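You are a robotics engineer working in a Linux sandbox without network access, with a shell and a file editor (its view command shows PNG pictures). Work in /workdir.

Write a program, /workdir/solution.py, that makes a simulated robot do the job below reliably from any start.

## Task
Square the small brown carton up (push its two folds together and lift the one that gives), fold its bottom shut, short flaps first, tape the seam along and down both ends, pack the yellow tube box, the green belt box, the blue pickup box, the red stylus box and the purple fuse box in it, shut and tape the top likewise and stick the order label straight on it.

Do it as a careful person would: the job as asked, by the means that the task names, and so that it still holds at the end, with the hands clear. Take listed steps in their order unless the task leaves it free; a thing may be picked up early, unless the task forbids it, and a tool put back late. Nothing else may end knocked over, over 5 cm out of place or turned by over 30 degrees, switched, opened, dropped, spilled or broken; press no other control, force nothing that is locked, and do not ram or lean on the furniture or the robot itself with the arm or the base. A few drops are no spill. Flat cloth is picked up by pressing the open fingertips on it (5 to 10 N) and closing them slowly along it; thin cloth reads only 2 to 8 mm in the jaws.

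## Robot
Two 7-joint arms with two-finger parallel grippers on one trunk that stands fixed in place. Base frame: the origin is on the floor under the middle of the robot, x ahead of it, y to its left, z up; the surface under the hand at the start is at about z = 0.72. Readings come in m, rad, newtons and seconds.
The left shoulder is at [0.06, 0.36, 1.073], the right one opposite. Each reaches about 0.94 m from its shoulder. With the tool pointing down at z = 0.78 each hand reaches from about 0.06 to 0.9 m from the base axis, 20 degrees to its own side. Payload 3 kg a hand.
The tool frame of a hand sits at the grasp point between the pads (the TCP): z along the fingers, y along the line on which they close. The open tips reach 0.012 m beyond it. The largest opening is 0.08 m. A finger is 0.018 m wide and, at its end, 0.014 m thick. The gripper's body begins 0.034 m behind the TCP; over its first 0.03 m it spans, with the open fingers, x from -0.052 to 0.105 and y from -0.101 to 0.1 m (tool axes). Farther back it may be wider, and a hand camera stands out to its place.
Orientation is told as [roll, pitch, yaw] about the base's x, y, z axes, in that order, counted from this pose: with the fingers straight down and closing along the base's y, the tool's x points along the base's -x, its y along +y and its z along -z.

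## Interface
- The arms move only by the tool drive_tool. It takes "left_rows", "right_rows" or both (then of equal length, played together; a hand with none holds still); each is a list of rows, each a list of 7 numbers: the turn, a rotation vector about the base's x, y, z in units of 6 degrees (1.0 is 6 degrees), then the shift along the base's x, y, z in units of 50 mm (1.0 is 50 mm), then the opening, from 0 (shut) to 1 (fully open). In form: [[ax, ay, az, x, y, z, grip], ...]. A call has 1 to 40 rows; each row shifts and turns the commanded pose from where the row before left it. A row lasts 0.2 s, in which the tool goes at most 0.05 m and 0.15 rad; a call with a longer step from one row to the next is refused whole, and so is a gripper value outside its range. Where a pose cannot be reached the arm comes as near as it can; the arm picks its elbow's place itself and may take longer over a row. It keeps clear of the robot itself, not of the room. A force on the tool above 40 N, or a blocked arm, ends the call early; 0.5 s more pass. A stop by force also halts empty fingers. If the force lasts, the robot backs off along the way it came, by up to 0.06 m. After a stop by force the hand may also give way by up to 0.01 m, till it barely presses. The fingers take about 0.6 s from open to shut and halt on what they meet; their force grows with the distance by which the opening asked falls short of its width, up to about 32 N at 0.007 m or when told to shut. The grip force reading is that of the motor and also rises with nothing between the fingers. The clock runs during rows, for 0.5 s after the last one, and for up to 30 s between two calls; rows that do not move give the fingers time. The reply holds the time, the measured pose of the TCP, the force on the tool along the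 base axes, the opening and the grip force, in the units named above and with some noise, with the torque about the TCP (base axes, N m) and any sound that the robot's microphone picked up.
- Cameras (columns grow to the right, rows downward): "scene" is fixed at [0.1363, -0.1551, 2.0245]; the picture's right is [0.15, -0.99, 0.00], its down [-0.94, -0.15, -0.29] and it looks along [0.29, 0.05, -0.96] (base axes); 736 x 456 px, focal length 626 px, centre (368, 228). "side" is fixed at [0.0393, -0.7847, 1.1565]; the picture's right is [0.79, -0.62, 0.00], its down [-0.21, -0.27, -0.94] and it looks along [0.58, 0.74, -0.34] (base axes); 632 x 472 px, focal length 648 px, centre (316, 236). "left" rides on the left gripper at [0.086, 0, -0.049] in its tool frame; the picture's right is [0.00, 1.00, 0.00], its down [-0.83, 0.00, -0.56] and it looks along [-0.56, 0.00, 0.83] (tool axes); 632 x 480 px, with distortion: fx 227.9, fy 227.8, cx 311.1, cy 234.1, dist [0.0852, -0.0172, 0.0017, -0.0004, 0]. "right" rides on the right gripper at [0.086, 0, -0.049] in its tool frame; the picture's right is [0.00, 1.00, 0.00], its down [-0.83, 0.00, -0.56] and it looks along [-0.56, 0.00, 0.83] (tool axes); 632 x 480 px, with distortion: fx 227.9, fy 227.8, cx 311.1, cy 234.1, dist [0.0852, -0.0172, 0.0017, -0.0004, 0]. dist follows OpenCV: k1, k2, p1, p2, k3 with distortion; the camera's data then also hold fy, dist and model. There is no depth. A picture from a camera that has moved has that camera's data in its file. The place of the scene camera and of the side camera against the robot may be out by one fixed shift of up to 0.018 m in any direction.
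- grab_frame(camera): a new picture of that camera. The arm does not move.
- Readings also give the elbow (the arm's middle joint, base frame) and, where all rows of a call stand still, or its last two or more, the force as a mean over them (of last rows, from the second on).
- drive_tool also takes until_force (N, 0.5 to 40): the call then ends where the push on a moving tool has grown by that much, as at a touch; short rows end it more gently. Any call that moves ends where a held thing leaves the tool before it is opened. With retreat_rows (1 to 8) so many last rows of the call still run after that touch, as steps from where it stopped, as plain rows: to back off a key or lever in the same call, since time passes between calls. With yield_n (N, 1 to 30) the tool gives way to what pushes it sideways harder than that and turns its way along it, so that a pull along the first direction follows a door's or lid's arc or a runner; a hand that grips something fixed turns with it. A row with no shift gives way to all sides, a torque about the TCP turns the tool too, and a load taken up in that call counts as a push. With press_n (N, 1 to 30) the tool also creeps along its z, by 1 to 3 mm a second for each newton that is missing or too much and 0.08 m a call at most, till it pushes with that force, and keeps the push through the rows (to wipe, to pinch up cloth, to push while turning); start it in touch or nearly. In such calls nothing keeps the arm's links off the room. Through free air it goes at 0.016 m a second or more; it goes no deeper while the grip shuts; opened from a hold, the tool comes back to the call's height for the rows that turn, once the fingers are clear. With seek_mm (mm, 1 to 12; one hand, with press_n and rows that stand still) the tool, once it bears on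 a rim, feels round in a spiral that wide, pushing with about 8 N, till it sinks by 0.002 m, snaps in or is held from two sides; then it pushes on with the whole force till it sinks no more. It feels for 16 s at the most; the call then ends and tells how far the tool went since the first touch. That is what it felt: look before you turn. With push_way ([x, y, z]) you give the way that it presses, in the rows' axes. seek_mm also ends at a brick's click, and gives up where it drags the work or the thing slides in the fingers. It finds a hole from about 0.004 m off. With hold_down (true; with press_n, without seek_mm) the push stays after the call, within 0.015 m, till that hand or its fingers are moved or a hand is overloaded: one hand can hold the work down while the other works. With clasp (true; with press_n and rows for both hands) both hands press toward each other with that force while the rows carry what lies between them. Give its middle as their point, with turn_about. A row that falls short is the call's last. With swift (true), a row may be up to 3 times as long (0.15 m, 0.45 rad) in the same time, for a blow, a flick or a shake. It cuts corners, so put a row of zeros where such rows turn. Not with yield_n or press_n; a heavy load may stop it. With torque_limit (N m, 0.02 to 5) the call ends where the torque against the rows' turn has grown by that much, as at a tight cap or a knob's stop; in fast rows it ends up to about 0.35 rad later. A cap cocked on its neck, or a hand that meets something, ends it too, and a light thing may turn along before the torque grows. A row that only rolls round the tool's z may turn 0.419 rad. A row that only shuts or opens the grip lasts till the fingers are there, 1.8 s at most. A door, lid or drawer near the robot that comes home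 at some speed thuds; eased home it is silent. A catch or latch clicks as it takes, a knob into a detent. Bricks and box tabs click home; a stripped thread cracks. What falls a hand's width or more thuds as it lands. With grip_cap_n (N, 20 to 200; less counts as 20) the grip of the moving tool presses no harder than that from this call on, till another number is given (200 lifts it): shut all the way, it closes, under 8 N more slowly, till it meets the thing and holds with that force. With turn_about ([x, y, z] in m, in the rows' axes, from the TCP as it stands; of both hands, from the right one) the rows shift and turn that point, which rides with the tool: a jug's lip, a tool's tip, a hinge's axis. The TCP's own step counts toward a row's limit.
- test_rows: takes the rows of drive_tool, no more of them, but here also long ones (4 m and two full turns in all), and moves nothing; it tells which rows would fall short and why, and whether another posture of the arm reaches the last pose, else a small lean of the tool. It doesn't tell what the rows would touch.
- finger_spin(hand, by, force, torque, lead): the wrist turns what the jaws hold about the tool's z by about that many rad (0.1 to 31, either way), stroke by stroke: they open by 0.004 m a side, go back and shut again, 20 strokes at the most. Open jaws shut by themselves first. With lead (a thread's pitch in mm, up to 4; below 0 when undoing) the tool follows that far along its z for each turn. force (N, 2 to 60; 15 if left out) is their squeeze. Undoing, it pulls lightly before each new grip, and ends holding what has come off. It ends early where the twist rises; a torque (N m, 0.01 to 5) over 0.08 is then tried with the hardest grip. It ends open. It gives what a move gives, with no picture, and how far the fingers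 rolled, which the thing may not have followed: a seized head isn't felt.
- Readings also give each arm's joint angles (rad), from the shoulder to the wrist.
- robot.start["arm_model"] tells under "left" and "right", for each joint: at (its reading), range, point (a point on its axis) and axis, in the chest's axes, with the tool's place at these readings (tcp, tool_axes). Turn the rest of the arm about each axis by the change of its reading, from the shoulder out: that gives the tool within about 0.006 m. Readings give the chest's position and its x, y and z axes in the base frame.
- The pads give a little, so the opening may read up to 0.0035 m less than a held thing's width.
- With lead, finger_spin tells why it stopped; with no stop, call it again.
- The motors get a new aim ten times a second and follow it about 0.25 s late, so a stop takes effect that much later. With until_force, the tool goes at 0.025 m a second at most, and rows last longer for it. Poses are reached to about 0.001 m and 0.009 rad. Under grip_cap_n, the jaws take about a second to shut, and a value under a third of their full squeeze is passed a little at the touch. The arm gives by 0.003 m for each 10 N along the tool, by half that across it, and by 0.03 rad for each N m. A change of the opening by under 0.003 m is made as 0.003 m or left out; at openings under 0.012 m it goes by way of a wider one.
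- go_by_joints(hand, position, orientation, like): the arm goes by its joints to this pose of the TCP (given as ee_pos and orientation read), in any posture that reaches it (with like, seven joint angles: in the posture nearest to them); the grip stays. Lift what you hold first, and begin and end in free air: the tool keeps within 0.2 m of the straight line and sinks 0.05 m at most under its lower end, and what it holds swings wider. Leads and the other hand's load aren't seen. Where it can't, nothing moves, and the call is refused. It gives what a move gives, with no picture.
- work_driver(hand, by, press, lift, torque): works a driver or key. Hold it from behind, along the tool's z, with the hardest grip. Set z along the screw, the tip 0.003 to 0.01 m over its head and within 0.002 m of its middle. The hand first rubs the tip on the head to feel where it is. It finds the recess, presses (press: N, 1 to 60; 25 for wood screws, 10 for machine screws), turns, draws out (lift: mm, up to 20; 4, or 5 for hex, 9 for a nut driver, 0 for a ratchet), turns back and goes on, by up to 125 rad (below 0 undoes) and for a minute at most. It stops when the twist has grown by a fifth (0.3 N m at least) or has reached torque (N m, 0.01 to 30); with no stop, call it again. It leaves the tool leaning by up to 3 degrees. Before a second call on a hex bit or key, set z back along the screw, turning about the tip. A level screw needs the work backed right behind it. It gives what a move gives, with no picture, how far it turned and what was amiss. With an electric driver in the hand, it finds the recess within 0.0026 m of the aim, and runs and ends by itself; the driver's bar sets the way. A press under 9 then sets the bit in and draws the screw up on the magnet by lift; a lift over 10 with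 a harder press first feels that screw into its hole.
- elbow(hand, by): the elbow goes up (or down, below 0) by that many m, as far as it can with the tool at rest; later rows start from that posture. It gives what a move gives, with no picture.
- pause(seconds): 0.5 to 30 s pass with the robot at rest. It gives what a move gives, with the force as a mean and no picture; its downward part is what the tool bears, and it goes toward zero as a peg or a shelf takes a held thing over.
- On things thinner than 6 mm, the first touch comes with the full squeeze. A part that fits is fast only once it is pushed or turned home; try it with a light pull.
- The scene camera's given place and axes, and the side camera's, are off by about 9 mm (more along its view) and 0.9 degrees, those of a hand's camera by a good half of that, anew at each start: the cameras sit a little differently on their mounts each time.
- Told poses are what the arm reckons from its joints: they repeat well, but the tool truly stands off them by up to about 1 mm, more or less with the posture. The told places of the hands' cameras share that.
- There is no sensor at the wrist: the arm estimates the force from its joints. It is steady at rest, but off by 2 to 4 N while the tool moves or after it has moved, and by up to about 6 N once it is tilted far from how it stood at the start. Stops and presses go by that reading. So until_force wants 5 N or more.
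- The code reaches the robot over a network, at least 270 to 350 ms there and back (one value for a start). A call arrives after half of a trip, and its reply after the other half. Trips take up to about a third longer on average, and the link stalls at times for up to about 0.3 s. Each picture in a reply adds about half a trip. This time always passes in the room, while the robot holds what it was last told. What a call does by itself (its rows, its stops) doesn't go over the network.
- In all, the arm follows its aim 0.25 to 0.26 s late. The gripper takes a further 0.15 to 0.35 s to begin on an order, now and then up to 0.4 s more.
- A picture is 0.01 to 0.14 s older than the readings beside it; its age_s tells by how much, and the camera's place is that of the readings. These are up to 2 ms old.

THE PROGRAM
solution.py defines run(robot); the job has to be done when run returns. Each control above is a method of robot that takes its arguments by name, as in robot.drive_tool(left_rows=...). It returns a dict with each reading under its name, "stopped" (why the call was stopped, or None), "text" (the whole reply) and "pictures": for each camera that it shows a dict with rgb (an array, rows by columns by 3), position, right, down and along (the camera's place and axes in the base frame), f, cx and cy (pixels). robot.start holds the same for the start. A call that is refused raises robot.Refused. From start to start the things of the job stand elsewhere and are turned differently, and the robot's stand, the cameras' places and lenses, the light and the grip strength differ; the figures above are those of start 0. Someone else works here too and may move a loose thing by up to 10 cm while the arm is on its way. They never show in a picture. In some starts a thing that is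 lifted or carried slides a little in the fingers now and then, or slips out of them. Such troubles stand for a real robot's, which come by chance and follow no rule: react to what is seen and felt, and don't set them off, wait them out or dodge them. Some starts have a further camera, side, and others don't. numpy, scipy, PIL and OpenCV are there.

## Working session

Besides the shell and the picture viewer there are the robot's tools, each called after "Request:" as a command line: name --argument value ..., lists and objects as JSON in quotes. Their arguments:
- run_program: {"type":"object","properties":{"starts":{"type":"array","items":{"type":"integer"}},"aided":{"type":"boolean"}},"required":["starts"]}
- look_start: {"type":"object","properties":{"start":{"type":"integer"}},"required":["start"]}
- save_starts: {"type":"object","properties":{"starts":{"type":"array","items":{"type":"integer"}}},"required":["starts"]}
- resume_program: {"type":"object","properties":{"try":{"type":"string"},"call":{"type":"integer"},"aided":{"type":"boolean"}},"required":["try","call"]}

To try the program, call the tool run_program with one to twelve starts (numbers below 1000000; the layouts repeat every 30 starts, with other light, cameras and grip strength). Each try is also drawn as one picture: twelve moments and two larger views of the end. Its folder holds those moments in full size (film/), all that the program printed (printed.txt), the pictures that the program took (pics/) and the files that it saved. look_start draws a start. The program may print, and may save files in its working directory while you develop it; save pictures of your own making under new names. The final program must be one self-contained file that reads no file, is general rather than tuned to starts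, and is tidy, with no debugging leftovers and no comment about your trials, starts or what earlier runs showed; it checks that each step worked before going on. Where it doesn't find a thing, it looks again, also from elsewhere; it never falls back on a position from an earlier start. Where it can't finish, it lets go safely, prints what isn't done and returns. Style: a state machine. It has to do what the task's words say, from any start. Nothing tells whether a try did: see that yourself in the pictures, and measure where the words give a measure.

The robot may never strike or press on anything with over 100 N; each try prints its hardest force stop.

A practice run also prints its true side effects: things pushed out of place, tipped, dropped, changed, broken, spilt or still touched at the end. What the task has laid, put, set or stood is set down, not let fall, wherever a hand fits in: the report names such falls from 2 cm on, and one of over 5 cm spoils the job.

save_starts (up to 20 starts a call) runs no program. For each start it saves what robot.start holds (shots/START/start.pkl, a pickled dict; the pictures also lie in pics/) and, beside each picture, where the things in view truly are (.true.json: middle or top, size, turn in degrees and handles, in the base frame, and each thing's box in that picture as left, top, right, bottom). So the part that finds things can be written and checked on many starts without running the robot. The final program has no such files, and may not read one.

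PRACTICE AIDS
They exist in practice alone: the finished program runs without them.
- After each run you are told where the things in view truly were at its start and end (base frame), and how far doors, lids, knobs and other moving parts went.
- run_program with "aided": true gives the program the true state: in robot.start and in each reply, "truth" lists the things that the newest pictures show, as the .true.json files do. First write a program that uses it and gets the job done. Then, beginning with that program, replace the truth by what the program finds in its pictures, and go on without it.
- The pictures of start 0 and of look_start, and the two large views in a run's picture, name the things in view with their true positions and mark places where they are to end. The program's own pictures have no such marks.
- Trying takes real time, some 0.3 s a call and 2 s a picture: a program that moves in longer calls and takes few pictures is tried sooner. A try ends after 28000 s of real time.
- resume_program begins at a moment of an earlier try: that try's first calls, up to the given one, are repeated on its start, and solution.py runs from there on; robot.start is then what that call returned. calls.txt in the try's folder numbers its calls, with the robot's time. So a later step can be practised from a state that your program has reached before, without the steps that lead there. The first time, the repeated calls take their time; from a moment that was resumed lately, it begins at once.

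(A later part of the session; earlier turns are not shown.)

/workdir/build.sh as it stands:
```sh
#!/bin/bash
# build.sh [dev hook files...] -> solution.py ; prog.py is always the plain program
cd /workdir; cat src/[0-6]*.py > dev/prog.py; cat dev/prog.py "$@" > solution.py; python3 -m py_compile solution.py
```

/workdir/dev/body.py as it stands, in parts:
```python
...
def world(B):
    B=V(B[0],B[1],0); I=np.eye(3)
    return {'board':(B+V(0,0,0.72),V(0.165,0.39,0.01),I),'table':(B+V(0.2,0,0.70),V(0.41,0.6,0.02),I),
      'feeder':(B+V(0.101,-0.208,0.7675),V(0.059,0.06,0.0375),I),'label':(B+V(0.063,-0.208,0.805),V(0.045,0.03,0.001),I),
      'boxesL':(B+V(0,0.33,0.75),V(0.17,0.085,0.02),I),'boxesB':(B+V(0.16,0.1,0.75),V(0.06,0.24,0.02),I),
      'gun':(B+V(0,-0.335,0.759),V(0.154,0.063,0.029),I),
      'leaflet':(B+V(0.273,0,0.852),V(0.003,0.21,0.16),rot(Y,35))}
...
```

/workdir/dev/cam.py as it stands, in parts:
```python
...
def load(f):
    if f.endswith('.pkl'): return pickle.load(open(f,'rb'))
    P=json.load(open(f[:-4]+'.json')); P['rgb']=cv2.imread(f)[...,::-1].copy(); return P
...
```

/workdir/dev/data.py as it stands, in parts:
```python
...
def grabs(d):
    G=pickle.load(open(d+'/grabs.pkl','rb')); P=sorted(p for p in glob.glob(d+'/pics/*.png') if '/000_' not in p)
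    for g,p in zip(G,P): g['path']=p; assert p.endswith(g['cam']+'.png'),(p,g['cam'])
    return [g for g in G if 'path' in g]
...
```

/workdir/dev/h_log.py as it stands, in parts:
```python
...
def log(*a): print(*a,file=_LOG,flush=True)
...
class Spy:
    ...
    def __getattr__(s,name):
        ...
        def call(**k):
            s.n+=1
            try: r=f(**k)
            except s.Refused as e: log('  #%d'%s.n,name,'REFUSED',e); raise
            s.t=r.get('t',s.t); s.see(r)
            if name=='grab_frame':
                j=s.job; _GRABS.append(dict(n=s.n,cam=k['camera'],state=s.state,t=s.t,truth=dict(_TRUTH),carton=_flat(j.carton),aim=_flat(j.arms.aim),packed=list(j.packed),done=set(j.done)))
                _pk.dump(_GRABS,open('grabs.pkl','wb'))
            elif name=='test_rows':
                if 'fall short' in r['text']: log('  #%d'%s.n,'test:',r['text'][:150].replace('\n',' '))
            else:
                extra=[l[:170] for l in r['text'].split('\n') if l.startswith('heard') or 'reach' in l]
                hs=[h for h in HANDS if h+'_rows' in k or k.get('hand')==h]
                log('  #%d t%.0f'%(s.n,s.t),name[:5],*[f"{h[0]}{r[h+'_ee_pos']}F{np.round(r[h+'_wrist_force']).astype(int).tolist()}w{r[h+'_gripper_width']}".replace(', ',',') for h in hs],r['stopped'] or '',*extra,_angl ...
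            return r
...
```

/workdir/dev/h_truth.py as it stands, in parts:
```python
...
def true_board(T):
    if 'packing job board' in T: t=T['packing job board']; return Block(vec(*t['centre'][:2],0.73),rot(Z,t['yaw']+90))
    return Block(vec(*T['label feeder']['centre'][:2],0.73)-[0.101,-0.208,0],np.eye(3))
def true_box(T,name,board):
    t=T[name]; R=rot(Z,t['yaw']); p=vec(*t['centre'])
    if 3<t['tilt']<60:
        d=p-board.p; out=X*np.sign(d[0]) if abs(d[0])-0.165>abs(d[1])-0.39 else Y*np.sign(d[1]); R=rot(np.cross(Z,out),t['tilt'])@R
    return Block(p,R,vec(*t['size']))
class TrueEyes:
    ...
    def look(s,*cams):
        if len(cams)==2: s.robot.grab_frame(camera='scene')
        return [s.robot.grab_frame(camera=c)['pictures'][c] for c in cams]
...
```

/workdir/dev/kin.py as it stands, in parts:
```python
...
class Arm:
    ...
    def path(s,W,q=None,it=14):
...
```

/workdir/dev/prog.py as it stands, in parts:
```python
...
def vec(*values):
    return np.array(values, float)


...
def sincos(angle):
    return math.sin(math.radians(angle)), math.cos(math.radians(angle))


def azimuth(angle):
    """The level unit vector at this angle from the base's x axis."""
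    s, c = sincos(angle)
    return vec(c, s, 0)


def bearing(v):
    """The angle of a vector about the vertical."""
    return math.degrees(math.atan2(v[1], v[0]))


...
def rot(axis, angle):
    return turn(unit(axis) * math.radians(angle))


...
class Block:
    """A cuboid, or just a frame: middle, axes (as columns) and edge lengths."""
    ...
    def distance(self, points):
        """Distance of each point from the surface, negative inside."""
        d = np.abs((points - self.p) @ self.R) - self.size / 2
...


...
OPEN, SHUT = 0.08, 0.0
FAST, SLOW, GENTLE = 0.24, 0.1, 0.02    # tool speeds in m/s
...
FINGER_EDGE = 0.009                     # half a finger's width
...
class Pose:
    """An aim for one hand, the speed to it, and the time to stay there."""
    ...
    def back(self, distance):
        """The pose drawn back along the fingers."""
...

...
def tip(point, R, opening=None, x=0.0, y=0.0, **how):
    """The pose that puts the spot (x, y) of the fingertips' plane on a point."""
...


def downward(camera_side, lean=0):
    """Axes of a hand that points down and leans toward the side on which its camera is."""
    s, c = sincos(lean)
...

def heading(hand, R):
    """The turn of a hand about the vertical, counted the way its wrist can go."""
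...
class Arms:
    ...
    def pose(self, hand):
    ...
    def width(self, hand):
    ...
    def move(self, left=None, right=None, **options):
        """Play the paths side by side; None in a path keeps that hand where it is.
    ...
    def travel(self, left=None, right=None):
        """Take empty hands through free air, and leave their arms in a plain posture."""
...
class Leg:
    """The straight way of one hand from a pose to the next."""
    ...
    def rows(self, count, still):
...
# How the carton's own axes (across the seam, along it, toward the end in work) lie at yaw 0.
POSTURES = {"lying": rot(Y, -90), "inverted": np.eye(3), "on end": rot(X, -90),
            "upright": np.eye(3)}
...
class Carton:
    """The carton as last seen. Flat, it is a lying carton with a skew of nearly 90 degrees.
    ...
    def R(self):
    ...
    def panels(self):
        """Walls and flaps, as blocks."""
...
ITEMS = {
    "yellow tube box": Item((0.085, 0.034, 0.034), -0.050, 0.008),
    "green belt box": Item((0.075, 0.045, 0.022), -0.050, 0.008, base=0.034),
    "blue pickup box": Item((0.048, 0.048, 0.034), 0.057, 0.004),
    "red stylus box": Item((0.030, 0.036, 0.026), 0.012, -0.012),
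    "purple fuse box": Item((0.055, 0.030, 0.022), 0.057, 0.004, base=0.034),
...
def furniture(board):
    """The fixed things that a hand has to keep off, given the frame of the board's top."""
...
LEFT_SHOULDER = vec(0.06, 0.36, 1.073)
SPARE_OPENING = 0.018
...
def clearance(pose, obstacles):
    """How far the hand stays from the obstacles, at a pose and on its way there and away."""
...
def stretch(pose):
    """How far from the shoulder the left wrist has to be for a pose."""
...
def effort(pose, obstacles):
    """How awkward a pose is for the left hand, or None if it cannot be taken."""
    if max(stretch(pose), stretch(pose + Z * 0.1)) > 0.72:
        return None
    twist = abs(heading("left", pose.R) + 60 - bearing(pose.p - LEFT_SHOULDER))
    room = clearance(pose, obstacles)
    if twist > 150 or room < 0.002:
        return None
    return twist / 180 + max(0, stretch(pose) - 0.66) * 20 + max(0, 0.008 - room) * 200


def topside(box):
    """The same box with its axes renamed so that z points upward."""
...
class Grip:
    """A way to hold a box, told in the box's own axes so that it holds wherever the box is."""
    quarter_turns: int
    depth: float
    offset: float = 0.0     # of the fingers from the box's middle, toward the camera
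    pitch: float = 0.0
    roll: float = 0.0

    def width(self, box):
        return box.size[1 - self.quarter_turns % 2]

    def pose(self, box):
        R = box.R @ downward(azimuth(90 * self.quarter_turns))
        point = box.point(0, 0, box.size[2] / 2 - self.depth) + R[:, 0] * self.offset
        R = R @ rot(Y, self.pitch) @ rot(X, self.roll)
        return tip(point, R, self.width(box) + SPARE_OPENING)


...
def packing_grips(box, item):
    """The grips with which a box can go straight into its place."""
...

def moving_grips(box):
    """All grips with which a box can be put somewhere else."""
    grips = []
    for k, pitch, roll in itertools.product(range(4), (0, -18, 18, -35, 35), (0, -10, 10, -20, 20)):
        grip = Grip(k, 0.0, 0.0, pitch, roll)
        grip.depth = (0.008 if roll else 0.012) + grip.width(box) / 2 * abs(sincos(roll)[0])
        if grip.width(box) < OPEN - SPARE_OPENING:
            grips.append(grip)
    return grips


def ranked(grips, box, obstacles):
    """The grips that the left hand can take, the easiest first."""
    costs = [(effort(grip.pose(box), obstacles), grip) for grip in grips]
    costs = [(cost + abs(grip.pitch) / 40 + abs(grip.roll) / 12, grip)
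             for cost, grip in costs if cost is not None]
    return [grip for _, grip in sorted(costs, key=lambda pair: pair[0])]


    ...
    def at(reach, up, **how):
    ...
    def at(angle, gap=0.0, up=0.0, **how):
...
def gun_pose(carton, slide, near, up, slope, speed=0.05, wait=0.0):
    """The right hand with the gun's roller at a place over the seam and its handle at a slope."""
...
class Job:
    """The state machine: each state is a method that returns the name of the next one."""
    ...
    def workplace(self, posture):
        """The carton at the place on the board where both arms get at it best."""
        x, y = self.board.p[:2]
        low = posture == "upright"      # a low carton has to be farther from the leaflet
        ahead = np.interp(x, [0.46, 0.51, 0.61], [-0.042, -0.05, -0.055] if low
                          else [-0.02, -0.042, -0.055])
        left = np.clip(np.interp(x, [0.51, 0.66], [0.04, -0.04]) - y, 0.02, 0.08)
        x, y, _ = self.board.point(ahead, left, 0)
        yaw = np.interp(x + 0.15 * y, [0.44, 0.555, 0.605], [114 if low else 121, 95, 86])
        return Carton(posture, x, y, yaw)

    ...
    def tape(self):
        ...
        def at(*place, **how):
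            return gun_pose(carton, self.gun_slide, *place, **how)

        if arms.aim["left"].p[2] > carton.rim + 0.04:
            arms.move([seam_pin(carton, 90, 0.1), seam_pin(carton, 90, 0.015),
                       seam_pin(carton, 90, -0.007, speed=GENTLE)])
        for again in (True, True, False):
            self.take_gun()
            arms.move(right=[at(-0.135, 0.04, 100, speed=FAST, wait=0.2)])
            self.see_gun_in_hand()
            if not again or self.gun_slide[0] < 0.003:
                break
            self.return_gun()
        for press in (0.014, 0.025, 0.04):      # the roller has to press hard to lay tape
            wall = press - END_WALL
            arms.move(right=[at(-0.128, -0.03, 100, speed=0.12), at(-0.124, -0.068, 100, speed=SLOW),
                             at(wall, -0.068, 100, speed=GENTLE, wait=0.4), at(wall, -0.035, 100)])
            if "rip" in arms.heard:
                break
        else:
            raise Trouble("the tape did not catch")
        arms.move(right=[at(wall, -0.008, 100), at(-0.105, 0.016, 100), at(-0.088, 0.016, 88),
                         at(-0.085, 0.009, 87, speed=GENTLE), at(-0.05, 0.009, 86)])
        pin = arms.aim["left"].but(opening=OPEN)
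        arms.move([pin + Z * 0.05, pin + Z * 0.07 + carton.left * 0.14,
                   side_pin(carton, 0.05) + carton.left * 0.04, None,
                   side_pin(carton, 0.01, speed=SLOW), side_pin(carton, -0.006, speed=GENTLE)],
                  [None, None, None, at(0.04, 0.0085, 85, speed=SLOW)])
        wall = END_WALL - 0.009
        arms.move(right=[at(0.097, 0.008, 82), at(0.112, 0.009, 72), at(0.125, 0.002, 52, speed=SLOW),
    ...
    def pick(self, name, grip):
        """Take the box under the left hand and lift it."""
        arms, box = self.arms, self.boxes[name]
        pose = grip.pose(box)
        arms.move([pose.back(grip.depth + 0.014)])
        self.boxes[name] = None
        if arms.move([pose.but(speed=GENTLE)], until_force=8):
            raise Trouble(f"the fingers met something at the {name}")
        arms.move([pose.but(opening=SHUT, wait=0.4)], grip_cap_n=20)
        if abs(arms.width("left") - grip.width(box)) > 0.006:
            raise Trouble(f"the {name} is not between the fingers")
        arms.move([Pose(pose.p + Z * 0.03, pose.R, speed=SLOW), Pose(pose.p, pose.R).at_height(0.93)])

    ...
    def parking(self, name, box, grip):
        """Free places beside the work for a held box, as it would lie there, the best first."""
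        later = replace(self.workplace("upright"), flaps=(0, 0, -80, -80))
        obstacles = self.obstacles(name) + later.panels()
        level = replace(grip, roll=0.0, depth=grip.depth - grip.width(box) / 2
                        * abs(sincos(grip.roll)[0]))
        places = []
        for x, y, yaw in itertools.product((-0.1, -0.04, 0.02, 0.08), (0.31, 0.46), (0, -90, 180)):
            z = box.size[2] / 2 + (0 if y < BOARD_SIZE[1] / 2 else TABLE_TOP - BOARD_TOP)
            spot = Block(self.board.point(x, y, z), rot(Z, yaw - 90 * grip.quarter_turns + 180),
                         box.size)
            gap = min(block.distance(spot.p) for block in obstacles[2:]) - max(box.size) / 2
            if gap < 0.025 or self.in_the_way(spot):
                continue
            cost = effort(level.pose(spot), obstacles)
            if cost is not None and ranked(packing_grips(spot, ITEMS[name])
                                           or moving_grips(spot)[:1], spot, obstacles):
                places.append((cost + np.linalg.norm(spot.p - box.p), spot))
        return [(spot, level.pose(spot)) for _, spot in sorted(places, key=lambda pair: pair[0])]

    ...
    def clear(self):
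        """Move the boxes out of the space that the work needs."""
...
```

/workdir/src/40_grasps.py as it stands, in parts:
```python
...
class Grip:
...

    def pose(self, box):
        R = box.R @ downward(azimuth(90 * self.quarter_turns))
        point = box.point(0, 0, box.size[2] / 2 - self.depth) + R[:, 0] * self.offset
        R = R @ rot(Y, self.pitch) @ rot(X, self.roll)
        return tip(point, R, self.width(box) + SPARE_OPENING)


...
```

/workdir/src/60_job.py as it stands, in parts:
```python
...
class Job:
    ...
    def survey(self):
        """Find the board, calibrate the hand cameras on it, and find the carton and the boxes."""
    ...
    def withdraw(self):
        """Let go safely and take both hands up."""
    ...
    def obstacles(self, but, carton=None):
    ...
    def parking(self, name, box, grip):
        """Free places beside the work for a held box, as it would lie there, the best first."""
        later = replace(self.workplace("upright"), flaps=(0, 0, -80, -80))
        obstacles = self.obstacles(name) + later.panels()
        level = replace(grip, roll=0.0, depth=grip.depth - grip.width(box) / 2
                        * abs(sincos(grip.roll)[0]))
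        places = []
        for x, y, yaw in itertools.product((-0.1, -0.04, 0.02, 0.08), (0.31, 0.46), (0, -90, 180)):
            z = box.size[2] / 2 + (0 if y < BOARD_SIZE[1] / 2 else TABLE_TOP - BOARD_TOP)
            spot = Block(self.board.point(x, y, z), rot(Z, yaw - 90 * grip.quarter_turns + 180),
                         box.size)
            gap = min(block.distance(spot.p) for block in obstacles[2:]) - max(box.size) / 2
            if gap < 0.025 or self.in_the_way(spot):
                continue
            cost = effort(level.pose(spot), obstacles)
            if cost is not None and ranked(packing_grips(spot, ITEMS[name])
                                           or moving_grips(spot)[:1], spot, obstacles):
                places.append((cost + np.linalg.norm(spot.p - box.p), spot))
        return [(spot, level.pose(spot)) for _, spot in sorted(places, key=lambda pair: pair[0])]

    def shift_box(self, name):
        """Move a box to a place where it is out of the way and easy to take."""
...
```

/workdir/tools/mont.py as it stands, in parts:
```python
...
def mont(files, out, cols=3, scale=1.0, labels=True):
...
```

```bash
cd /workdir; cat runs/062*/log.txt
```

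```text
0.4 -0.07 106: 4/0.039/0.175, 4/0.039/0.175 | 112: 4, 7/0.005/0.017, 4, 7/0.005/0.017 | 118: ok, ok | 124: ok, ok
0.4 -0.02 106: 4/0.024/0.105, 4/0.024/0.105 | 112: 4, 7/0.018/0.087, 4, 7/0.018/0.087 | 118: 4, 7/0.007/0.035, ok | 124: ok, ok
0.4 0.03 106: 4, 7/0.02/0.105, 4, 7/0.02/0.105 | 112: 4, 7/0.018/0.087, 4, 7/0.011/0.052 | 118: ok, ok | 124: ok, ok
0.415 -0.07 106: 4/0.019/0.087, 4/0.019/0.087 | 112: 4, 7/0.006/0.035, 4, 7/0.006/0.035 | 118: ok, ok | 124: ok, ok
0.415 -0.02 106: 4/0.006/0.017, 4/0.006/0.017 | 112: 4, 7/0.019/0.105, 4, 7/0.012/0.052 | 118: ok, ok | 124: ok, ok
0.415 0.03 106: 4, 7/0.018/0.105, 4, 7/0.018/0.105 | 112: 4, 7/0.017/0.087, ok | 118: ok, ok | 124: ok, ok
0.43 -0.07 106: 4, 7/0.018/0.105, 4, 7/0.018/0.105 | 112: 4, 7/0.01/0.052, ok | 118: ok, ok | 124: ok, ok
0.43 -0.02 106: 4, 7/0.016/0.087, 4, 7/0.016/0.087 | 112: 4, 7/0.013/0.07, ok | 118: ok, ok | 124: ok, ok
0.43 0.03 106: 4, 7/0.009/0.035, 4, 7/0.009/0.035 | 112: ok, ok | 118: ok, ok | 124: ok, ok
[0.486 0.02  1.001] [ 0.8   0.48 -0.49  2.07  1.61  1.82 -2.57] [0.2339, -0.2382, 1.321]
[ 0.345 -0.053  1.001] [ 0.82  0.1  -0.52  2.58  1.45  1.7  -2.82] [0.16, -0.314, 1.381]
[ 0.304 -0.073  1.001] [ 0.8  -0.02 -0.52  2.72  1.4   1.65 -3.01] [0.1338, -0.343, 1.39]
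[ 0.242 -0.106  0.977] [ 0.76 -0.1  -0.54  2.89  1.31  1.61 -3.47] [0.118, -0.363, 1.3941]
[ 0.219 -0.121  0.953] [ 1.58 -0.99 -1.72  3.02  0.58  0.85 -3.27] [0.1448, -0.63, 1.2359]
[ 0.2   -0.134  0.923] [ 1.6  -0.99 -1.88  3.04  0.45  0.84 -3.5 ] [0.148, -0.635, 1.2259]
[ 0.215 -0.126  0.915] [ 1.68 -1.03 -1.92  2.98  0.43  0.81 -3.48] [0.169, -0.6361, 1.21]
[ 0.215 -0.126  0.895] [ 1.73 -1.09 -2.03  2.96  0.34  0.77 -3.48] [0.181, -0.641, 1.187]
[ 0.215 -0.126  0.878] [ 1.76 -1.14 -2.11  2.93  0.26  0.74 -3.46] [0.187, -0.6461, 1.165]
[ 0.236 -0.114  0.902] [ 1.78 -1.12 -1.98  2.9   0.38  0.76 -3.2 ] [0.1953, -0.6368, 1.181]
[ 0.253 -0.104  0.913] [ 1.82 -1.11 -1.93  2.86  0.45  0.77 -3.04] [0.2079, -0.6281, 1.187]
[ 0.22  -0.12   0.934] [ 1.65 -1.04 -1.83  2.99  0.47  0.81 -3.01] [0.161, -0.6369, 1.2141]
[ 0.283 -0.084  1.093] [ 1.52 -1.09 -1.22  2.88  0.81  0.86 -2.26] [0.1229, -0.631, 1.2439]
```

```bash
cd /workdir; grep -h 'test:' runs/061_start1/log.txt runs/061_start6/log.txt | cut -c1-200 | head -8; cat > /tmp/a.py <<'E'
import sys,pickle; sys.path.insert(0,'/workdir/dev')
exec(open('/workdir/dev/prog.py').read()); exec(open('/workdir/dev/h_truth.py').read().split('class TrueEyes')[0])
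for r in ('061_start1','061_start6','061_start58'):
    S=pickle.load(open(f'/workdir/runs/{r}/states.pkl','rb'))[-1]; T=S['truth']; board=true_board(T)
    boxes={n:true_box(T,n,board) for n in ITEMS}; c=Carton(**S['carton'][1])
    for name,box in boxes.items():
        if box.p[0]<0.8: continue
        obs=furniture(board)+c.panels()+[b for n,b in boxes.items() if n!=name]
        print(r,name,T[name]['tilt'],np.round(box.R[:,2],2),box.size,len(ranked(packing_grips(box,ITEMS[name]),box,obs)),len(ranked(moving_grips(box),box,obs)))
        o=[]
        for g in moving_grips(box):
            p=g.pose(box); o.append((round(max(stretch(p),stretch(p+Z*0.1)),3),round(clearance(p,obs),3),round(abs(heading("left",p.R)+60-bearing(p.p-LEFT_SHOULDER))),g.quarter_turns,g.pitch,g.roll))
        print([tuple(float(v) for v in a) for a in sorted(o)[:10]])
E
python3 /tmp/a.py
```

```text
061_start1 yellow tube box 22 [0.37 0.   0.93] [0.085 0.034 0.034] 0 0
[(0.692, -0.005, 61.0, 0.0, 35.0, -20.0), (0.692, -0.005, 119.0, 2.0, -35.0, 20.0), (0.711, -0.004, 55.0, 0.0, 18.0, -20.0), (0.711, -0.004, 125.0, 2.0, -18.0, 20.0), (0.724, -0.006, 61.0, 0.0, 35.0, -10.0), (0.724, -0.006, 119.0, 2.0, -35.0, 10.0), (0.734, 0.013, 49.0, 0.0, 0.0, -20.0), (0.734, 0.013, 131.0, 2.0, 0.0, 20.0), (0.745, -0.005, 55.0, 0.0, 18.0, -10.0), (0.745, -0.005, 125.0, 2.0, -18.0, 10.0)]
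061_start6 yellow tube box 22 [0.37 0.   0.93] [0.085 0.034 0.034] 0 0
[(0.711, -0.013, 21.0, 0.0, -35.0, -20.0), (0.711, 0.013, 159.0, 2.0, 35.0, 20.0), (0.735, -0.016, 21.0, 0.0, -35.0, -10.0), (0.735, 0.016, 159.0, 2.0, 35.0, 10.0), (0.742, -0.001, 195.0, 2.0, 18.0, 20.0), (0.742, 0.014, 15.0, 0.0, -18.0, -20.0), (0.762, -0.014, 21.0, 0.0, -35.0, 0.0), (0.762, 0.009, 159.0, 2.0, 35.0, 0.0), (0.77, -0.005, 195.0, 2.0, 18.0, 10.0), (0.77, 0.015, 15.0, 0.0, -18.0, -10.0)]
061_start6 blue pickup box 16 [0.   0.28 0.96] [0.048 0.048 0.034] 3 28
[(0.606, -0.006, 79.0, 0.0, 35.0, -20.0), (0.606, -0.006, 101.0, 2.0, -35.0, 20.0), (0.607, 0.002, 101.0, 2.0, -35.0, 10.0), (0.607, 0.007, 79.0, 0.0, 35.0, -10.0), (0.613, -0.002, 101.0, 2.0, -35.0, 0.0), (0.613, 0.013, 79.0, 0.0, 35.0, 0.0), (0.615, -0.018, 7.0, 1.0, -35.0, -20.0), (0.615, 0.003, 187.0, 3.0, 35.0, 20.0), (0.621, 0.002, 4.0, 1.0, -18.0, -20.0), (0.621, 0.002, 184.0, 3.0, 18.0, 20.0)]
061_start58 green belt box 7 [0.12 0.   0.99] [0.075 0.045 0.022] 0 1
[(0.681, -0.015, 53.0, 2.0, -35.0, -10.0), (0.681, -0.011, 127.0, 0.0, 35.0, 10.0), (0.683, -0.014, 53.0, 2.0, -35.0, 0.0), (0.683, -0.011, 53.0, 2.0, -35.0, -20.0), (0.683, -0.009, 127.0, 0.0, 35.0, 0.0), (0.683, -0.009, 127.0, 0.0, 35.0, 20.0), (0.69, -0.015, 53.0, 2.0, -35.0, 10.0), (0.69, -0.007, 127.0, 0.0, 35.0, -10.0), (0.701, -0.012, 53.0, 2.0, -35.0, 20.0), (0.701, -0.009, 127.0, 0.0, 35.0, -20.0)]
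```

```bash
cd /workdir; python3 - <<'E'
p='src/40_grasps.py'; s=open(p).read()
s=s.replace('''    if max(stretch(pose), stretch(pose + Z * 0.1)) > 0.72:
        return None
    twist = abs(heading("left", pose.R) + 60 - bearing(pose.p - LEFT_SHOULDER))
    room = clearance(pose, obstacles)
    if twist > 150 or room < 0.002:
        return None
    return twist / 180 + max(0, stretch(pose) - 0.66) * 20 + max(0, 0.008 - room) * 200
''','''    twist = abs(heading("left", pose.R) + 60 - bearing(pose.p - LEFT_SHOULDER))
    if twist > 150 or max(stretch(pose), stretch(pose + Z * 0.1)) > 0.705:
        return None
    room = clearance(pose, obstacles)
    if room < 0.002:
        return None
    return twist / 180 + max(0, stretch(pose) - 0.66) * 20 + max(0, 0.008 - room) * 200
''')
s=s.replace('''    """A way to hold a box, told in the box's own axes so that it holds wherever the box is."""
    quarter_turns: int
    depth: float
    offset: float = 0.0     # of the fingers from the box's middle, toward the camera
    pitch: float = 0.0
    roll: float = 0.0
''','''    """A way to hold a box, told in the box's own axes so that it holds wherever the box is.

    With a roll or a yaw the jaws meet the box askew and straighten it as they shut.
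    """
    quarter_turns: int
    depth: float
    offset: float = 0.0     # of the fingers from the box's middle, toward the camera
    pitch: float = 0.0
    roll: float = 0.0
    yaw: float = 0.0
''')
s=s.replace('''        R = box.R @ downward(azimuth(90 * self.quarter_turns))
        point = box.point(0, 0, box.size[2] / 2 - self.depth) + R[:, 0] * self.offset
        R = R @ rot(Y, self.pitch) @ rot(X, self.roll)
        return tip(point, R, self.width(box) + SPARE_OPENING)
''','''        width, (s, c) = self.width(box), sincos(abs(self.yaw))
        depth = self.depth + width / 2 * sincos(abs(self.roll))[0]
        R = box.R @ downward(azimuth(90 * self.quarter_turns + self.yaw))
        point = box.point(0, 0, box.size[2] / 2 - depth) + R[:, 0] * self.offset
        R = R @ rot(Y, self.pitch) @ rot(X, self.roll)
        return tip(point, R, (width + 2 * FINGER_EDGE * s) / c + SPARE_OPENING)
''')
a=s.index('def moving_grips'); 
s=s[:a]+'''def moving_grips(box):
    """All grips with which a box can be put somewhere else."""
    grips = [Grip(k, 0.008 if roll else 0.012, 0.0, pitch, roll, yaw)
             for k, pitch, roll, yaw in itertools.product(
                 range(4), (0, -18, 18, -35, 35), (0, -10, 10, -20, 20), (0, -13, 13, -26, 26))]
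    return [grip for grip in grips if grip.pose(box).opening <= OPEN]


def ranked(grips, box, obstacles):
    """The grips that the left hand can take, the easiest first."""
    near = [block for block in obstacles if block.distance(box.p) < 0.25]
    costs = [(effort(grip.pose(box), near), grip) for grip in grips]
    costs = [(cost + abs(grip.pitch) / 40 + abs(grip.roll) / 12 + abs(grip.yaw) / 15, grip)
             for cost, grip in costs if cost is not None]
    return [grip for _, grip in sorted(costs, key=lambda pair: pair[0])]


'''
open(p,'w').write(s)
p='src/60_job.py'; s=open(p).read()
s=s.replace('''        level = replace(grip, roll=0.0, depth=grip.depth - grip.width(box) / 2
                        * abs(sincos(grip.roll)[0]))
''','''        level = replace(grip, roll=0.0, yaw=0.0)
''')
s=s.replace("arms.move([pose.back(grip.depth + 0.014)])","arms.move([pose.back(0.03)])")
s=s.replace("[-0.042, -0.05, -0.055] if low","[-0.054, -0.055, -0.055] if low")
s=s.replace("[114 if low else 121, 95, 86]","[121, 97, 88]")
s=s.replace('''at(-0.135, 0.04, 100, speed=FAST''','''at(-0.135, 0.04, 97, speed=FAST''')
s=s.replace('''[at(-0.128, -0.03, 100, speed=0.12), at(-0.124, -0.068, 100, speed=SLOW),
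                             at(wall, -0.068, 100, speed=GENTLE, wait=0.4), at(wall, -0.035, 100)]''','''[at(-0.127, -0.03, 97, speed=0.12), at(-0.122, -0.064, 97, speed=SLOW),
                             at(wall, -0.064, 97, speed=GENTLE, wait=0.4), at(wall, -0.033, 97)]''')
s=s.replace("at(wall, -0.008, 100), at(-0.105, 0.016, 100)","at(wall, -0.008, 97), at(-0.105, 0.016, 97)")
open(p,'w').write(s)
E
./build.sh; cat > /tmp/a.py <<'E'
import sys,pickle,time; sys.path.insert(0,'/workdir/dev')
exec(open('/workdir/dev/prog.py').read()); exec(open('/workdir/dev/h_truth.py').read().split('class TrueEyes')[0])
import json,glob
for k in range(30):
    T={}
    for f in glob.glob(f'/workdir/shots/{k}/pics/*.true.json'):
        J=json.load(open(f)); T.update({t['name']:t for t in (J if isinstance(J,list) else J['things'])})
    board=true_board(T); j=Job.__new__(Job); j.board=board
    boxes={n:true_box(T,n,board) for n in ITEMS if n in T}; c=replace(j.workplace('upright'),flaps=(0,0,-82,-82))
    for name,box in boxes.items():
        if box.p[0]<0.76: continue
        obs=furniture(board)+[b for n,b in boxes.items() if n!=name]
        if ranked(packing_grips(box,ITEMS[name]),box,obs): continue
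        t=time.time(); G=ranked(moving_grips(box),box,obs); g=G[0] if G else None
        print(k,name[:5],np.round(box.p,2),T[name]['tilt'],len(G),g and (g.quarter_turns,g.pitch,g.roll,g.yaw,round(stretch(g.pose(box)),3)),'%.1fs'%(time.time()-t))
import near2
for B in [(.46,-.05),(.46,-.1),(.51,0),(.51,-.1),(.51,-.2),(.56,0),(.56,-.2),(.61,0),(.66,0),(.66,-.2)]:
    j.board=Block(vec(*B,0.73),np.eye(3)); o=[]
    for po in ('inverted','upright'):
        c=j.workplace(po); f=gun_pose(c,0,-0.122,-0.064,97); cl=near2.body.clear('right',f.p,f.R,0.27,{k:v for k,v in near2.body.world(B).items() if k in('leaflet','feeder')})[0]
        o.append('%.3f %.3f %.0f: %.0f %s'%(c.x,c.y,c.yaw,cl[0]*1000,cl[1]))
    print(B,o)
E
python3 /tmp/a.py
```

```text
1 yello [0.86 0.29 0.74] 23 0 None 0.1s
5 yello [0.79 0.03 0.75] 0 45 (0, 0, -10, 0, 0.689) 0.2s
6 yello [0.85 0.08 0.74] 23 0 None 0.1s
8 yello [0.8  0.23 0.74] 20 14 (2, 0, -20, 0, 0.674) 0.2s
13 red s [0.82 0.15 0.73] 0 1 (2, -18, 10, 0, 0.702) 0.4s
24 red s [0.78 0.01 0.74] 0 69 (0, 18, 0, 0, 0.673) 0.4s
28 green [0.86 0.12 0.74] 7 0 None 0.1s
28 red s [ 0.8  -0.04  0.74] 0 24 (2, 35, 0, 0, 0.692) 0.2s
(0.46, -0.05) ['0.440 0.030 120: 32 l6', '0.406 0.030 121: 20 l6']
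(0.46, -0.1) ['0.440 -0.020 121: 30 l6', '0.406 -0.020 121: 20 l6']
(0.51, 0) ['0.468 0.040 114: 58 grip', '0.455 0.040 117: 30 grip']
(0.51, -0.1) ['0.468 -0.020 116: 57 grip', '0.455 -0.020 118: 26 l6']
(0.51, -0.2) ['0.468 -0.120 119: 53 l6', '0.455 -0.120 121: 21 l6']
(0.56, 0) ['0.512 0.020 105: 70 grip', '0.505 0.020 107: 36 grip']
(0.56, -0.2) ['0.512 -0.120 110: 66 grip', '0.505 -0.120 111: 32 grip']
(0.61, 0) ['0.555 0.020 96: 85 body2', '0.555 0.020 96: 47 body2']
(0.66, 0) ['0.605 0.020 88: 97 body2', '0.605 0.020 88: 59 body2']
(0.66, -0.2) ['0.605 -0.120 91: 92 body2', '0.605 -0.120 91: 54 body2']
```

```bash
cd /workdir; cat > /tmp/a.py <<'E'
import sys,pickle,time; sys.path.insert(0,'/workdir/dev')
exec(open('/workdir/dev/prog.py').read()); exec(open('/workdir/dev/h_truth.py').read().split('class TrueEyes')[0])
import json,glob
for k,name in ((1,'yellow tube box'),(6,'yellow tube box'),(28,'green belt box'),(13,'red stylus box')):
    T={}
    for f in glob.glob(f'/workdir/shots/{k}/pics/*.true.json'):
        J=json.load(open(f)); T.update({t['name']:t for t in (J if isinstance(J,list) else J['things'])})
    board=true_board(T); box=true_box(T,name,board); obs=furniture(board); o=[]
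    for q,pitch,roll,yaw,f in itertools.product(range(4),(0,-18,18,-35,35,-50,50),(0,-10,10,-20,20,-30,30),(0,-13,13,-26,26),(0,-1,1)):
        g=Grip(q,0.008 if roll else 0.012,f*(box.size[q%2]/2-0.014),pitch,roll,yaw); p=g.pose(box)
        if p.opening>OPEN or stretch(p)>0.712: continue
        tw=abs(heading("left",p.R)+60-bearing(p.p-LEFT_SHOULDER)); cl=[clearance(p,[b]) for b in obs]
        if min(cl)>0.002: o.append((round(abs(pitch)/40+abs(roll)/12+abs(yaw)/15+abs(f)*.5+max(0,stretch(p)-.68)*30,2),q,pitch,roll,yaw,f,'s%.3f cl%.0f/%d tw%.0f'%(stretch(p),min(cl)*1000,np.argmin(cl),tw)))
    print(k,np.round(box.p,3),T[name]['yaw'],len(o)); [print('   ',a) for a in sorted(o)[:7]]
E
python3 /tmp/a.py
```

```text
1 [0.857 0.286 0.742] 63.0 66
    (3.07, 0, 18, -30, 0, 0, 's0.684 cl3/3 tw56')
    (3.07, 2, -18, 30, 0, 0, 's0.684 cl3/3 tw124')
    (3.26, 0, 0, -30, 0, 0, 's0.705 cl5/0 tw50')
    (3.26, 2, 0, 30, 0, 0, 's0.705 cl5/0 tw130')
    (3.42, 0, 0, -30, 0, -1, 's0.694 cl2/3 tw48')
    (3.42, 2, 0, 30, 0, 1, 's0.694 cl2/3 tw132')
    (3.89, 0, 18, -30, 0, 1, 's0.695 cl6/0 tw58')
6 [0.854 0.085 0.742] 112.0 90
    (2.95, 0, -50, 0, 13, 1, 's0.691 cl6/1 tw38')
    (2.95, 2, 50, 0, 13, -1, 's0.691 cl14/1 tw142')
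    (3.0, 2, 50, 10, 0, 0, 's0.711 cl13/1 tw150')
    (3.04, 2, 50, 10, 0, -1, 's0.695 cl17/1 tw152')
    (3.06, 2, 50, 0, 13, 0, 's0.712 cl8/1 tw141')
    (3.23, 2, 50, 20, 0, 0, 's0.691 cl13/0 tw150')
    (3.37, 2, 50, 10, 13, 0, 's0.694 cl15/1 tw141')
28 [0.863 0.125 0.736] -25.0 59
    (0.95, 0, 35, 0, 0, 0, 's0.683 cl8/1 tw127')
    (1.25, 0, 50, 0, 0, 0, 's0.667 cl4/0 tw126')
    (1.38, 0, 35, 0, 0, -1, 's0.660 cl5/0 tw127')
    (1.52, 0, 18, 0, 0, -1, 's0.699 cl7/0 tw128')
    (1.52, 2, -18, 0, 0, 1, 's0.699 cl7/0 tw52')
    (1.71, 0, 35, 10, 0, 0, 's0.680 cl6/1 tw127')
    (1.75, 0, 50, 0, 0, -1, 's0.645 cl3/0 tw126')
13 [0.815 0.149 0.733] -68.0 46
    (0.88, 0, 35, 0, 0, 0, 's0.655 cl2/0 tw187')
    (0.95, 2, -18, 0, 0, -1, 's0.676 cl3/0 tw8')
    (1.28, 0, 18, 10, 0, 0, 's0.650 cl2/3 tw187')
    (1.28, 2, -18, -10, 0, 0, 's0.650 cl3/0 tw7')
    (1.32, 2, -18, 0, 13, 0, 's0.664 cl2/0 tw20')
    (1.38, 0, 35, 0, 0, 1, 's0.657 cl4/0 tw187')
    (1.74, 0, 35, 0, 13, 0, 's0.639 cl3/0 tw160')
```

```bash
cd /workdir; python3 - <<'E'
p='src/40_grasps.py'; s=open(p).read()
a=s.index('def moving_grips'); 
s=s[:a]+'''def moving_grips(box):
    """All grips with which a box can be put somewhere else."""
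    grips = [Grip(k, 0.008 if roll else 0.012, end * (box.size[k % 2] / 2 - 0.014), pitch, roll, yaw)
             for k, end, pitch, roll, yaw in itertools.product(
                 range(4), (0, -1, 1), (0, -18, 18, -35, 35, -50, 50), range(-30, 31, 10),
                 (0, -13, 13))]
    return [grip for grip in grips if grip.pose(box).opening <= OPEN]


def ranked(grips, box, obstacles):
    """The best grips that the left hand can take, the easiest first."""
    near = [block for block in obstacles if block.distance(box.p) < 0.25]
    costs = ((effort(grip.pose(box), near), grip) for grip in sorted(grips, key=Grip.oddness))
    costs = ((cost + grip.oddness(), grip) for cost, grip in costs if cost is not None)
    return [grip for _, grip in sorted(itertools.islice(costs, 40), key=lambda pair: pair[0])]


'''
s=s.replace('''    def pose(self, box):
        width''','''    def oddness(self):
        return abs(self.offset) * 20 + abs(self.pitch) / 40 + abs(self.roll) / 12 + abs(self.yaw) / 15

    def pose(self, box):
        width''')
open(p,'w').write(s)
p='src/60_job.py'; s=open(p).read()
s=s.replace('''            if cost is not None and ranked(packing_grips(spot, ITEMS[name])
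                                           or moving_grips(spot)[:1], spot, obstacles):''','''            if cost is not None and ranked(packing_grips(spot, ITEMS[name]) or [level], spot, obstacles):''')
open(p,'w').write(s)
E
cat > dev/h_t1.py <<'E'

def run(robot):
    import re
    spy=Spy(robot); j=spy.job=Job(spy); arms=j.arms
    j.survey()
    if abs(j.board.p[1])<0.01:
        keep=j.board
        def way(c,ns=30): return [gun_pose(c,0,*w) for w in [(-0.135,0.04,97),(-0.122,-0.064,97),(-0.05,0.009,86),(0.097,0.008,82),(0.112,0.009,72),(0.125,0.002,52),(0.124,-0.005,41),(0.123,-0.012,ns),(0.1065,-0.02,ns),(0.1065,-0.04,ns),(0.1065,-0.057,ns),(0.114,-0.061,44),(0.118,-0.064,53),(0.16,-0.045,55),(0.16,0.1,80)]]
        c=Carton('upright',0.45,0.0,110,-3); arms.move([Pose(vec(0.44,0.4,1.1),downward(-X))],right=[gun_pose(c,0,0,0.05,90,FAST)-c.left*0.22])
        def test(c):
            now=arms.aim['right']; rows=[]
            for p in way(c): l=Leg('right',now,p); rows+=l.rows(2,0); now=l.goal
            t=robot.test_rows(right_rows=rows)['text']
            if 'fall short' not in t: return 'ok'
            m=re.search(r'row (\d+).*?joint ([\d, ]+) at.*?short by ([\d.]+) m',t.replace('\n',' '))
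            return 'r%s j%s %s'%m.groups() if m else t[:150]
        for B in [(.46,-.05),(.46,-.1),(.51,0),(.51,-.1),(.51,-.2),(.56,0),(.56,-.2),(.61,0),(.61,-.15),(.66,0),(.66,-.2)]:
            j.board=Block(vec(*B,0.73),np.eye(3))
            log('R',B,' || '.join(' | '.join(test(replace(j.workplace(po),yaw=j.workplace(po).yaw+d,x=j.workplace(po).x+dx)) for d,dx in ((-4,-0.006),(0,0),(4,0.006))) for po in ('inverted','upright')))
        j.board=keep; arms.travel(right=Pose(vec(0.44,-0.32,1.06),downward(-X)))
    for name in ITEMS:
        box=j.boxes[name]
        if box and box.p[0]>0.79:
            try:
                G=ranked(moving_grips(box),box,j.obstacles(name)); log('R',name,G[:1]); j.shift_box(name); j.eyes.look('left'); log('R',np.round(j.boxes[name].p,3),{k:_TRUTH[name][k] for k in ('centre','yaw','tilt')})
            except Trouble as e: log('R',e); j.withdraw()
E
./build.sh dev/h_log.py dev/h_truth.py dev/h_t1.py
```

```text
(no output)
```

Request:
run_program --starts '[1,6]' --aided true

```text
start 1: the program ran to its end; ended at 73 s after 92 calls; force stops 0; side effects: none; picture: runs/063_start1/film.png
truly, at the start (base frame, m): small brown carton middle [0.635, 0.118, 0.732], turned -90.0 degrees; yellow tube box middle [0.857, 0.286, 0.742], turned 63.0 degrees; small brown carton inside top [0.598, 0.117, 0.801], turned -90.0 degrees; green belt box middle [0.705, 0.305, 0.741], turned -90.0 degrees; blue pickup box middle [0.538, 0.398, 0.745], turned 97.0 degrees; red stylus box middle [0.62, 0.27, 0.743], turned -90.0 degrees; purple fuse box middle [0.562, 0.3, 0.741], turned -116.0 degrees; order label middle [0.723, -0.208, 0.805], turned -90.0 degrees; small brown carton back bottom flap middle [0.557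, -0.017, 0.74], turned to 0.0 degrees (shut 90.0, open 0.0); small brown carton right bottom flap middle [0.561, -0.05, 0.734], turned to -0.0 degrees (shut 90.0, open 0.0); small brown carton back wall middle [0.635, -0.017, 0.74], turned to 178.0 degrees (shut 90.0, open 0.0); small brown carton front bottom flap middle [0.557, 0.118, 0.732], turned to 0.0 degrees (shut 90.0, open 0.0); small brown carton left bottom flap middle [0.561, 0.15, 0.738], turned to 0.0 degrees (shut 90.0, open 0.0); packing job board middle [0.66, 0.0, 0.725], turned -90.0 degrees; small brown carton back top flap middle [0.713, -0.017, 0.74], turned to 0.0 degrees (shut 90.0, open 0.0); small brown carton left wall middle [0.635, 0.15, 0.738], turned to 2.0 degrees (shut 90.0, open 0.0)
truly, at the end (base frame, m): small brown carton middle [0.635, 0.118, 0.732], turned -90.0 degrees; yellow tube box middle [0.737, 0.463, 0.737], turned 90.0 degrees; small brown carton inside top [0.598, 0.117, 0.801], turned -90.0 degrees; green belt box middle [0.705, 0.305, 0.741], turned -90.0 degrees; blue pickup box middle [0.538, 0.398, 0.745], turned 97.0 degrees; red stylus box middle [0.62, 0.27, 0.743], turned -90.0 degrees; purple fuse box middle [0.562, 0.3, 0.741], turned -116.0 degrees; order label middle [0.723, -0.208, 0.805], turned -90.0 degrees; red tape gun middle [0.661, -0.335, 0.759], turned 180.0 degrees; small brown carton left top flap middle [0.709, 0.15, 0.738], turned to 0.0 degrees (shut 90.0, open 0.0); small brown carton left wall middle [0.635, 0.15, 0.738], turned to 2.0 degrees (shut 90.0, open 0.0); small brown carton front top flap middle [0.713, 0.118, 0.732], turned to 0.0 degrees (shut 90.0, open 0.0); small brown carton left bottom flap middle [0.561, 0.15,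 0.738], turned to 0.0 degrees (shut 90.0, open 0.0); small brown carton right bottom flap middle [0.561, -0.05, 0.734], turned to -0.0 degrees (shut 90.0, open 0.0)
truly, parts that move: small brown carton back bottom flap turns from 90 (shut) to 0 (open) degrees: 0 at the start, 0 to 0 on the way, 0 at the end; small brown carton right bottom flap turns from 90 (shut) to 0 (open) degrees: -0 at the start, -0 to -0 on the way, -0 at the end; small brown carton back wall turns from 90 (shut) to 0 (open) degrees: 178 at the start, 178 to 178 on the way, 178 at the end; small brown carton front bottom flap turns from 90 (shut) to 0 (open) degrees: 0 at the start, 0 to 0 on the way, 0 at the end; small brown carton left bottom flap turns from 90 (shut) to 0 (open) degrees: 0 at the start, 0 to 0 on the way, 0 at the end; small brown carton back top flap turns from 90 (shut) to 0 (open) degrees: 0 at the start, 0 to 0 on the way, 0 at the end; small brown carton left wall turns from 90 (shut) to 0 (open) degrees: 2 at the start, 2 to 2 on the way, 2 at the end; small brown carton left top flap turns from 90 (shut) to 0 (open) degrees: 0 at the start, 0 to 0 on the way, 0 at the end

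start 6: the program ran to its end; ended at 59 s after 32 calls; force stops 0; side effects: none; picture: runs/063_start6/film.png
truly, at the start (base frame, m): small brown carton middle [0.635, -0.082, 0.732], turned -90.0 degrees; yellow tube box middle [0.854, 0.085, 0.742], turned 112.0 degrees; small brown carton inside top [0.598, -0.083, 0.801], turned -90.0 degrees; green belt box middle [0.705, 0.105, 0.741], turned -90.0 degrees; blue pickup box middle [0.819, 0.2, 0.745], turned 20.0 degrees; red stylus box middle [0.62, 0.07, 0.743], turned -90.0 degrees; purple fuse box middle [0.554, 0.093, 0.741], turned 40.0 degrees; order label middle [0.723, -0.408, 0.805], turned -90.0 degrees; small brown carton back wall middle [0.635, -0.217, 0.74], turned to 178.0 degrees (shut 90.0, open 0.0); small brown carton back bottom flap middle [0.557, -0.217, 0.74], turned to 0.0 degrees (shut 90.0, open 0.0); small brown carton right bottom flap middle [0.561, -0.25, 0.734], turned to -0.0 degrees (shut 90.0, open 0.0); small brown carton back top flap middle [0.713, -0.217, 0.74], turned to 0.0 degrees (shut 90.0, open 0.0); packing job board middle [0.66, -0.2, 0.725], turned -90.0 degrees; small brown carton front bottom flap middle [0.557, -0.082, 0.732], turned to 0.0 degrees (shut 90.0, open 0.0); small brown carton left wall middle [0.635, -0.05, 0.738], turned to 2.0 degrees (shut 90.0, open 0.0); small brown carton front top flap middle [0.713, -0.082, 0.732], turned to 0.0 degrees (shut 90.0, open 0.0)
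truly, at the end (base frame, m): small brown carton middle [0.635, -0.083, 0.732], turned -90.0 degrees; yellow tube box middle [0.868, 0.061, 0.737], turned 139.0 degrees; small brown carton inside top [0.598, -0.083, 0.801], turned -90.0 degrees; green belt box middle [0.705, 0.105, 0.741], turned -90.0 degrees; blue pickup box middle [0.741, 0.259, 0.737], turned 0.0 degrees; red stylus box middle [0.62, 0.07, 0.743], turned -90.0 degrees; purple fuse box middle [0.554, 0.093, 0.741], turned 40.0 degrees; order label middle [0.723, -0.408, 0.805], turned -90.0 degrees; red tape gun middle [0.661, -0.535, 0.759], turned 180.0 degrees; label feeder middle [0.761, -0.408, 0.767], turned -90.0 degrees; small brown carton right bottom flap middle [0.561, -0.25, 0.734], turned to -0.0 degrees (shut 90.0, open 0.0); small brown carton right wall middle [0.635, -0.25, 0.734], turned to 2.0 degrees (shut 90.0, open 0.0); small brown carton back bottom flap middle [0.557, -0.217, 0.74], turned to 0.0 degrees (shut 90.0, open 0.0); small brown carton back wall middle [0.635, -0.217, 0.74], turned to 178.0 degrees (shut 90.0, open 0.0); small brown carton back top flap middle [0.713, -0.217, 0.74], turned to 0.0 degrees (shut 90.0, open 0.0); small brown carton left top flap middle [0.709, -0.05, 0.738], turned to 0.0 degrees (shut 90.0, open 0.0)
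truly, parts that move: small brown carton back wall turns from 90 (shut) to 0 (open) degrees: 178 at the start, 178 to 178 on the way, 178 at the end; small brown carton back bottom flap turns from 90 (shut) to 0 (open) degrees: 0 at the start, 0 to 0 on the way, 0 at the end; small brown carton right bottom flap turns from 90 (shut) to 0 (open) degrees: -0 at the start, -0 to -0 on the way, -0 at the end; small brown carton back top flap turns from 90 (shut) to 0 (open) degrees: 0 at the start, 0 to 0 on the way, 0 at the end; small brown carton front bottom flap turns from 90 (shut) to 0 (open) degrees: 0 at the start, 0 to 0 on the way, 0 at the end; small brown carton left wall turns from 90 (shut) to 0 (open) degrees: 2 at the start, 2 to 2 on the way, 2 at the end; small brown carton front top flap turns from 90 (shut) to 0 (open) degrees: 0 at the start, 0 to 0 on the way, 0 at the end; small brown carton left bottom flap turns from 90 (shut) to 0 (open) degrees: 0 at the start, 0 to 0 on the way, 0 at the end
```

```bash
cd /workdir; grep -h '^R\|test:\|reach' runs/063*/log.txt | cut -c1-220
```

```text
R (0.46, -0.05) ok | ok | ok || r16 j4, 7 0.02 | ok | ok
R (0.46, -0.1) r16 j4, 7 0.005 | ok | ok || r15 j4, 7 0.019 | ok | ok
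R (0.51, 0) ok | ok | ok || ok | ok | ok
R (0.51, -0.1) r16 j4, 7 0.005 | ok | ok || ok | ok | ok
R (0.51, -0.2) ok | ok | ok || ok | ok | ok
R (0.56, 0) ok | ok | ok || ok | ok | ok
R (0.56, -0.2) ok | ok | ok || ok | ok | ok
R (0.61, 0) ok | ok | ok || ok | ok | ok
R (0.61, -0.15) ok | ok | ok || ok | ok | ok
R (0.66, 0) ok | ok | ok || ok | ok | ok
R (0.66, -0.2) ok | ok | ok || ok | ok | ok
R yellow tube box [Grip(quarter_turns=0, depth=0.008, offset=np.float64(0.0), pitch=0, roll=-30, yaw=13)]
R [0.74  0.46  0.737] {'centre': [0.737, 0.463, 0.737], 'yaw': 90.0, 'tilt': 0}
R yellow tube box [Grip(quarter_turns=0, depth=0.008, offset=np.float64(0.028500000000000004), pitch=-35, roll=-10, yaw=13)]
R the yellow tube box is not between the fingers
  #19 t32 drive l[0.8316,0.1318,1.0485]F[0,0,2]w0.0099  left hand out of reach, approached as far as the arm can: row 16 (row 16: the arm is stretched; short by 0.002 m and 0.14 rad) C[0.635,-0.083,0.732]y-90t0 bbf0 btf0
R blue pickup box [Grip(quarter_turns=1, depth=0.012, offset=np.float64(0.0), pitch=0, roll=0, yaw=0)]
R [0.74  0.26  0.737] {'centre': [0.741, 0.259, 0.737], 'yaw': 0.0, 'tilt': 0}
```

```bash
cd /workdir; sed -n '/R yellow/,/not between/p' runs/063_start6/log.txt | sed 's/C\[.*//' | cut -c1-200; python3 - <<'E'
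import sys,glob,cv2
sys.path.insert(0,'.')
from tools.mont import mont
from dev.data import *
G=grabs('runs/063_start6'); print([(g['n'],g['cam'],g['truth']['yellow tube box']['centre'],g['truth']['yellow tube box']['yaw'],g['truth']['yellow tube box']['tilt']) for g in G][-5:])
g=[g for g in G if g['cam']=='left' and g['n']>12][0]
F=sorted(glob.glob('runs/063_start6/film/*')); print(F)
mont([cv2.imread(g['path'])]+[cv2.resize(cv2.imread(f),(632,480)) for f in F[5:7]],'v/a.png',3)
E
```

```text
R yellow tube box [Grip(quarter_turns=0, depth=0.008, offset=np.float64(0.028500000000000004), pitch=-35, roll=-10, yaw=13)]
  #14 t19 drive l[0.8305,0.1454,0.8485]F[0,-2,1]w0.057  
  #14 ~ le[0.8,0.0,0.2][0.1,-0.2,-0.2]
  #16 t22 drive l[0.8356,0.1237,0.7926]F[1,-1,1]w0.057  
  #16 ~ le[-0.9,0.1,-0.2][-0.3,0.2,-0.3]
  #17 t24 drive l[0.8388,0.1123,0.764]F[1,-1,2]w0.057  
  #17 ~ le[-1.1,-0.4,-1.1][-0.3,0.2,-0.3]
  #18 t27 drive l[0.8388,0.1128,0.765]F[2,-2,0]w0.0  
  #18 ~ le[-1.1,0.1,-0.1][-0.4,0.0,-0.3]
R the yellow tube box is not between the fingers
[(11, 'left', [0.854, 0.085, 0.742], 112.0, 23), (12, 'right', [0.854, 0.085, 0.742], 112.0, 23), (15, 'left', [0.854, 0.085, 0.742], 112.0, 23), (23, 'left', [0.868, 0.061, 0.737], 139.0, 90), (32, 'left', [0.868, 0.061, 0.737], 139.0, 90)]
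['runs/063_start6/film/00_0s.png', 'runs/063_start6/film/01_3s.png', 'runs/063_start6/film/02_8s.png', 'runs/063_start6/film/03_9s.png', 'runs/063_start6/film/04_14s.png', 'runs/063_start6/film/05_19s.png', 'runs/063_start6/film/06_34s.png', 'runs/063_start6/film/07_41s.png', 'runs/063_start6/film/08_47s.png', 'runs/063_start6/film/09_53s.png', 'runs/063_start6/film/10_58s.png', 'runs/063_start6/film/11_59s.png']
```

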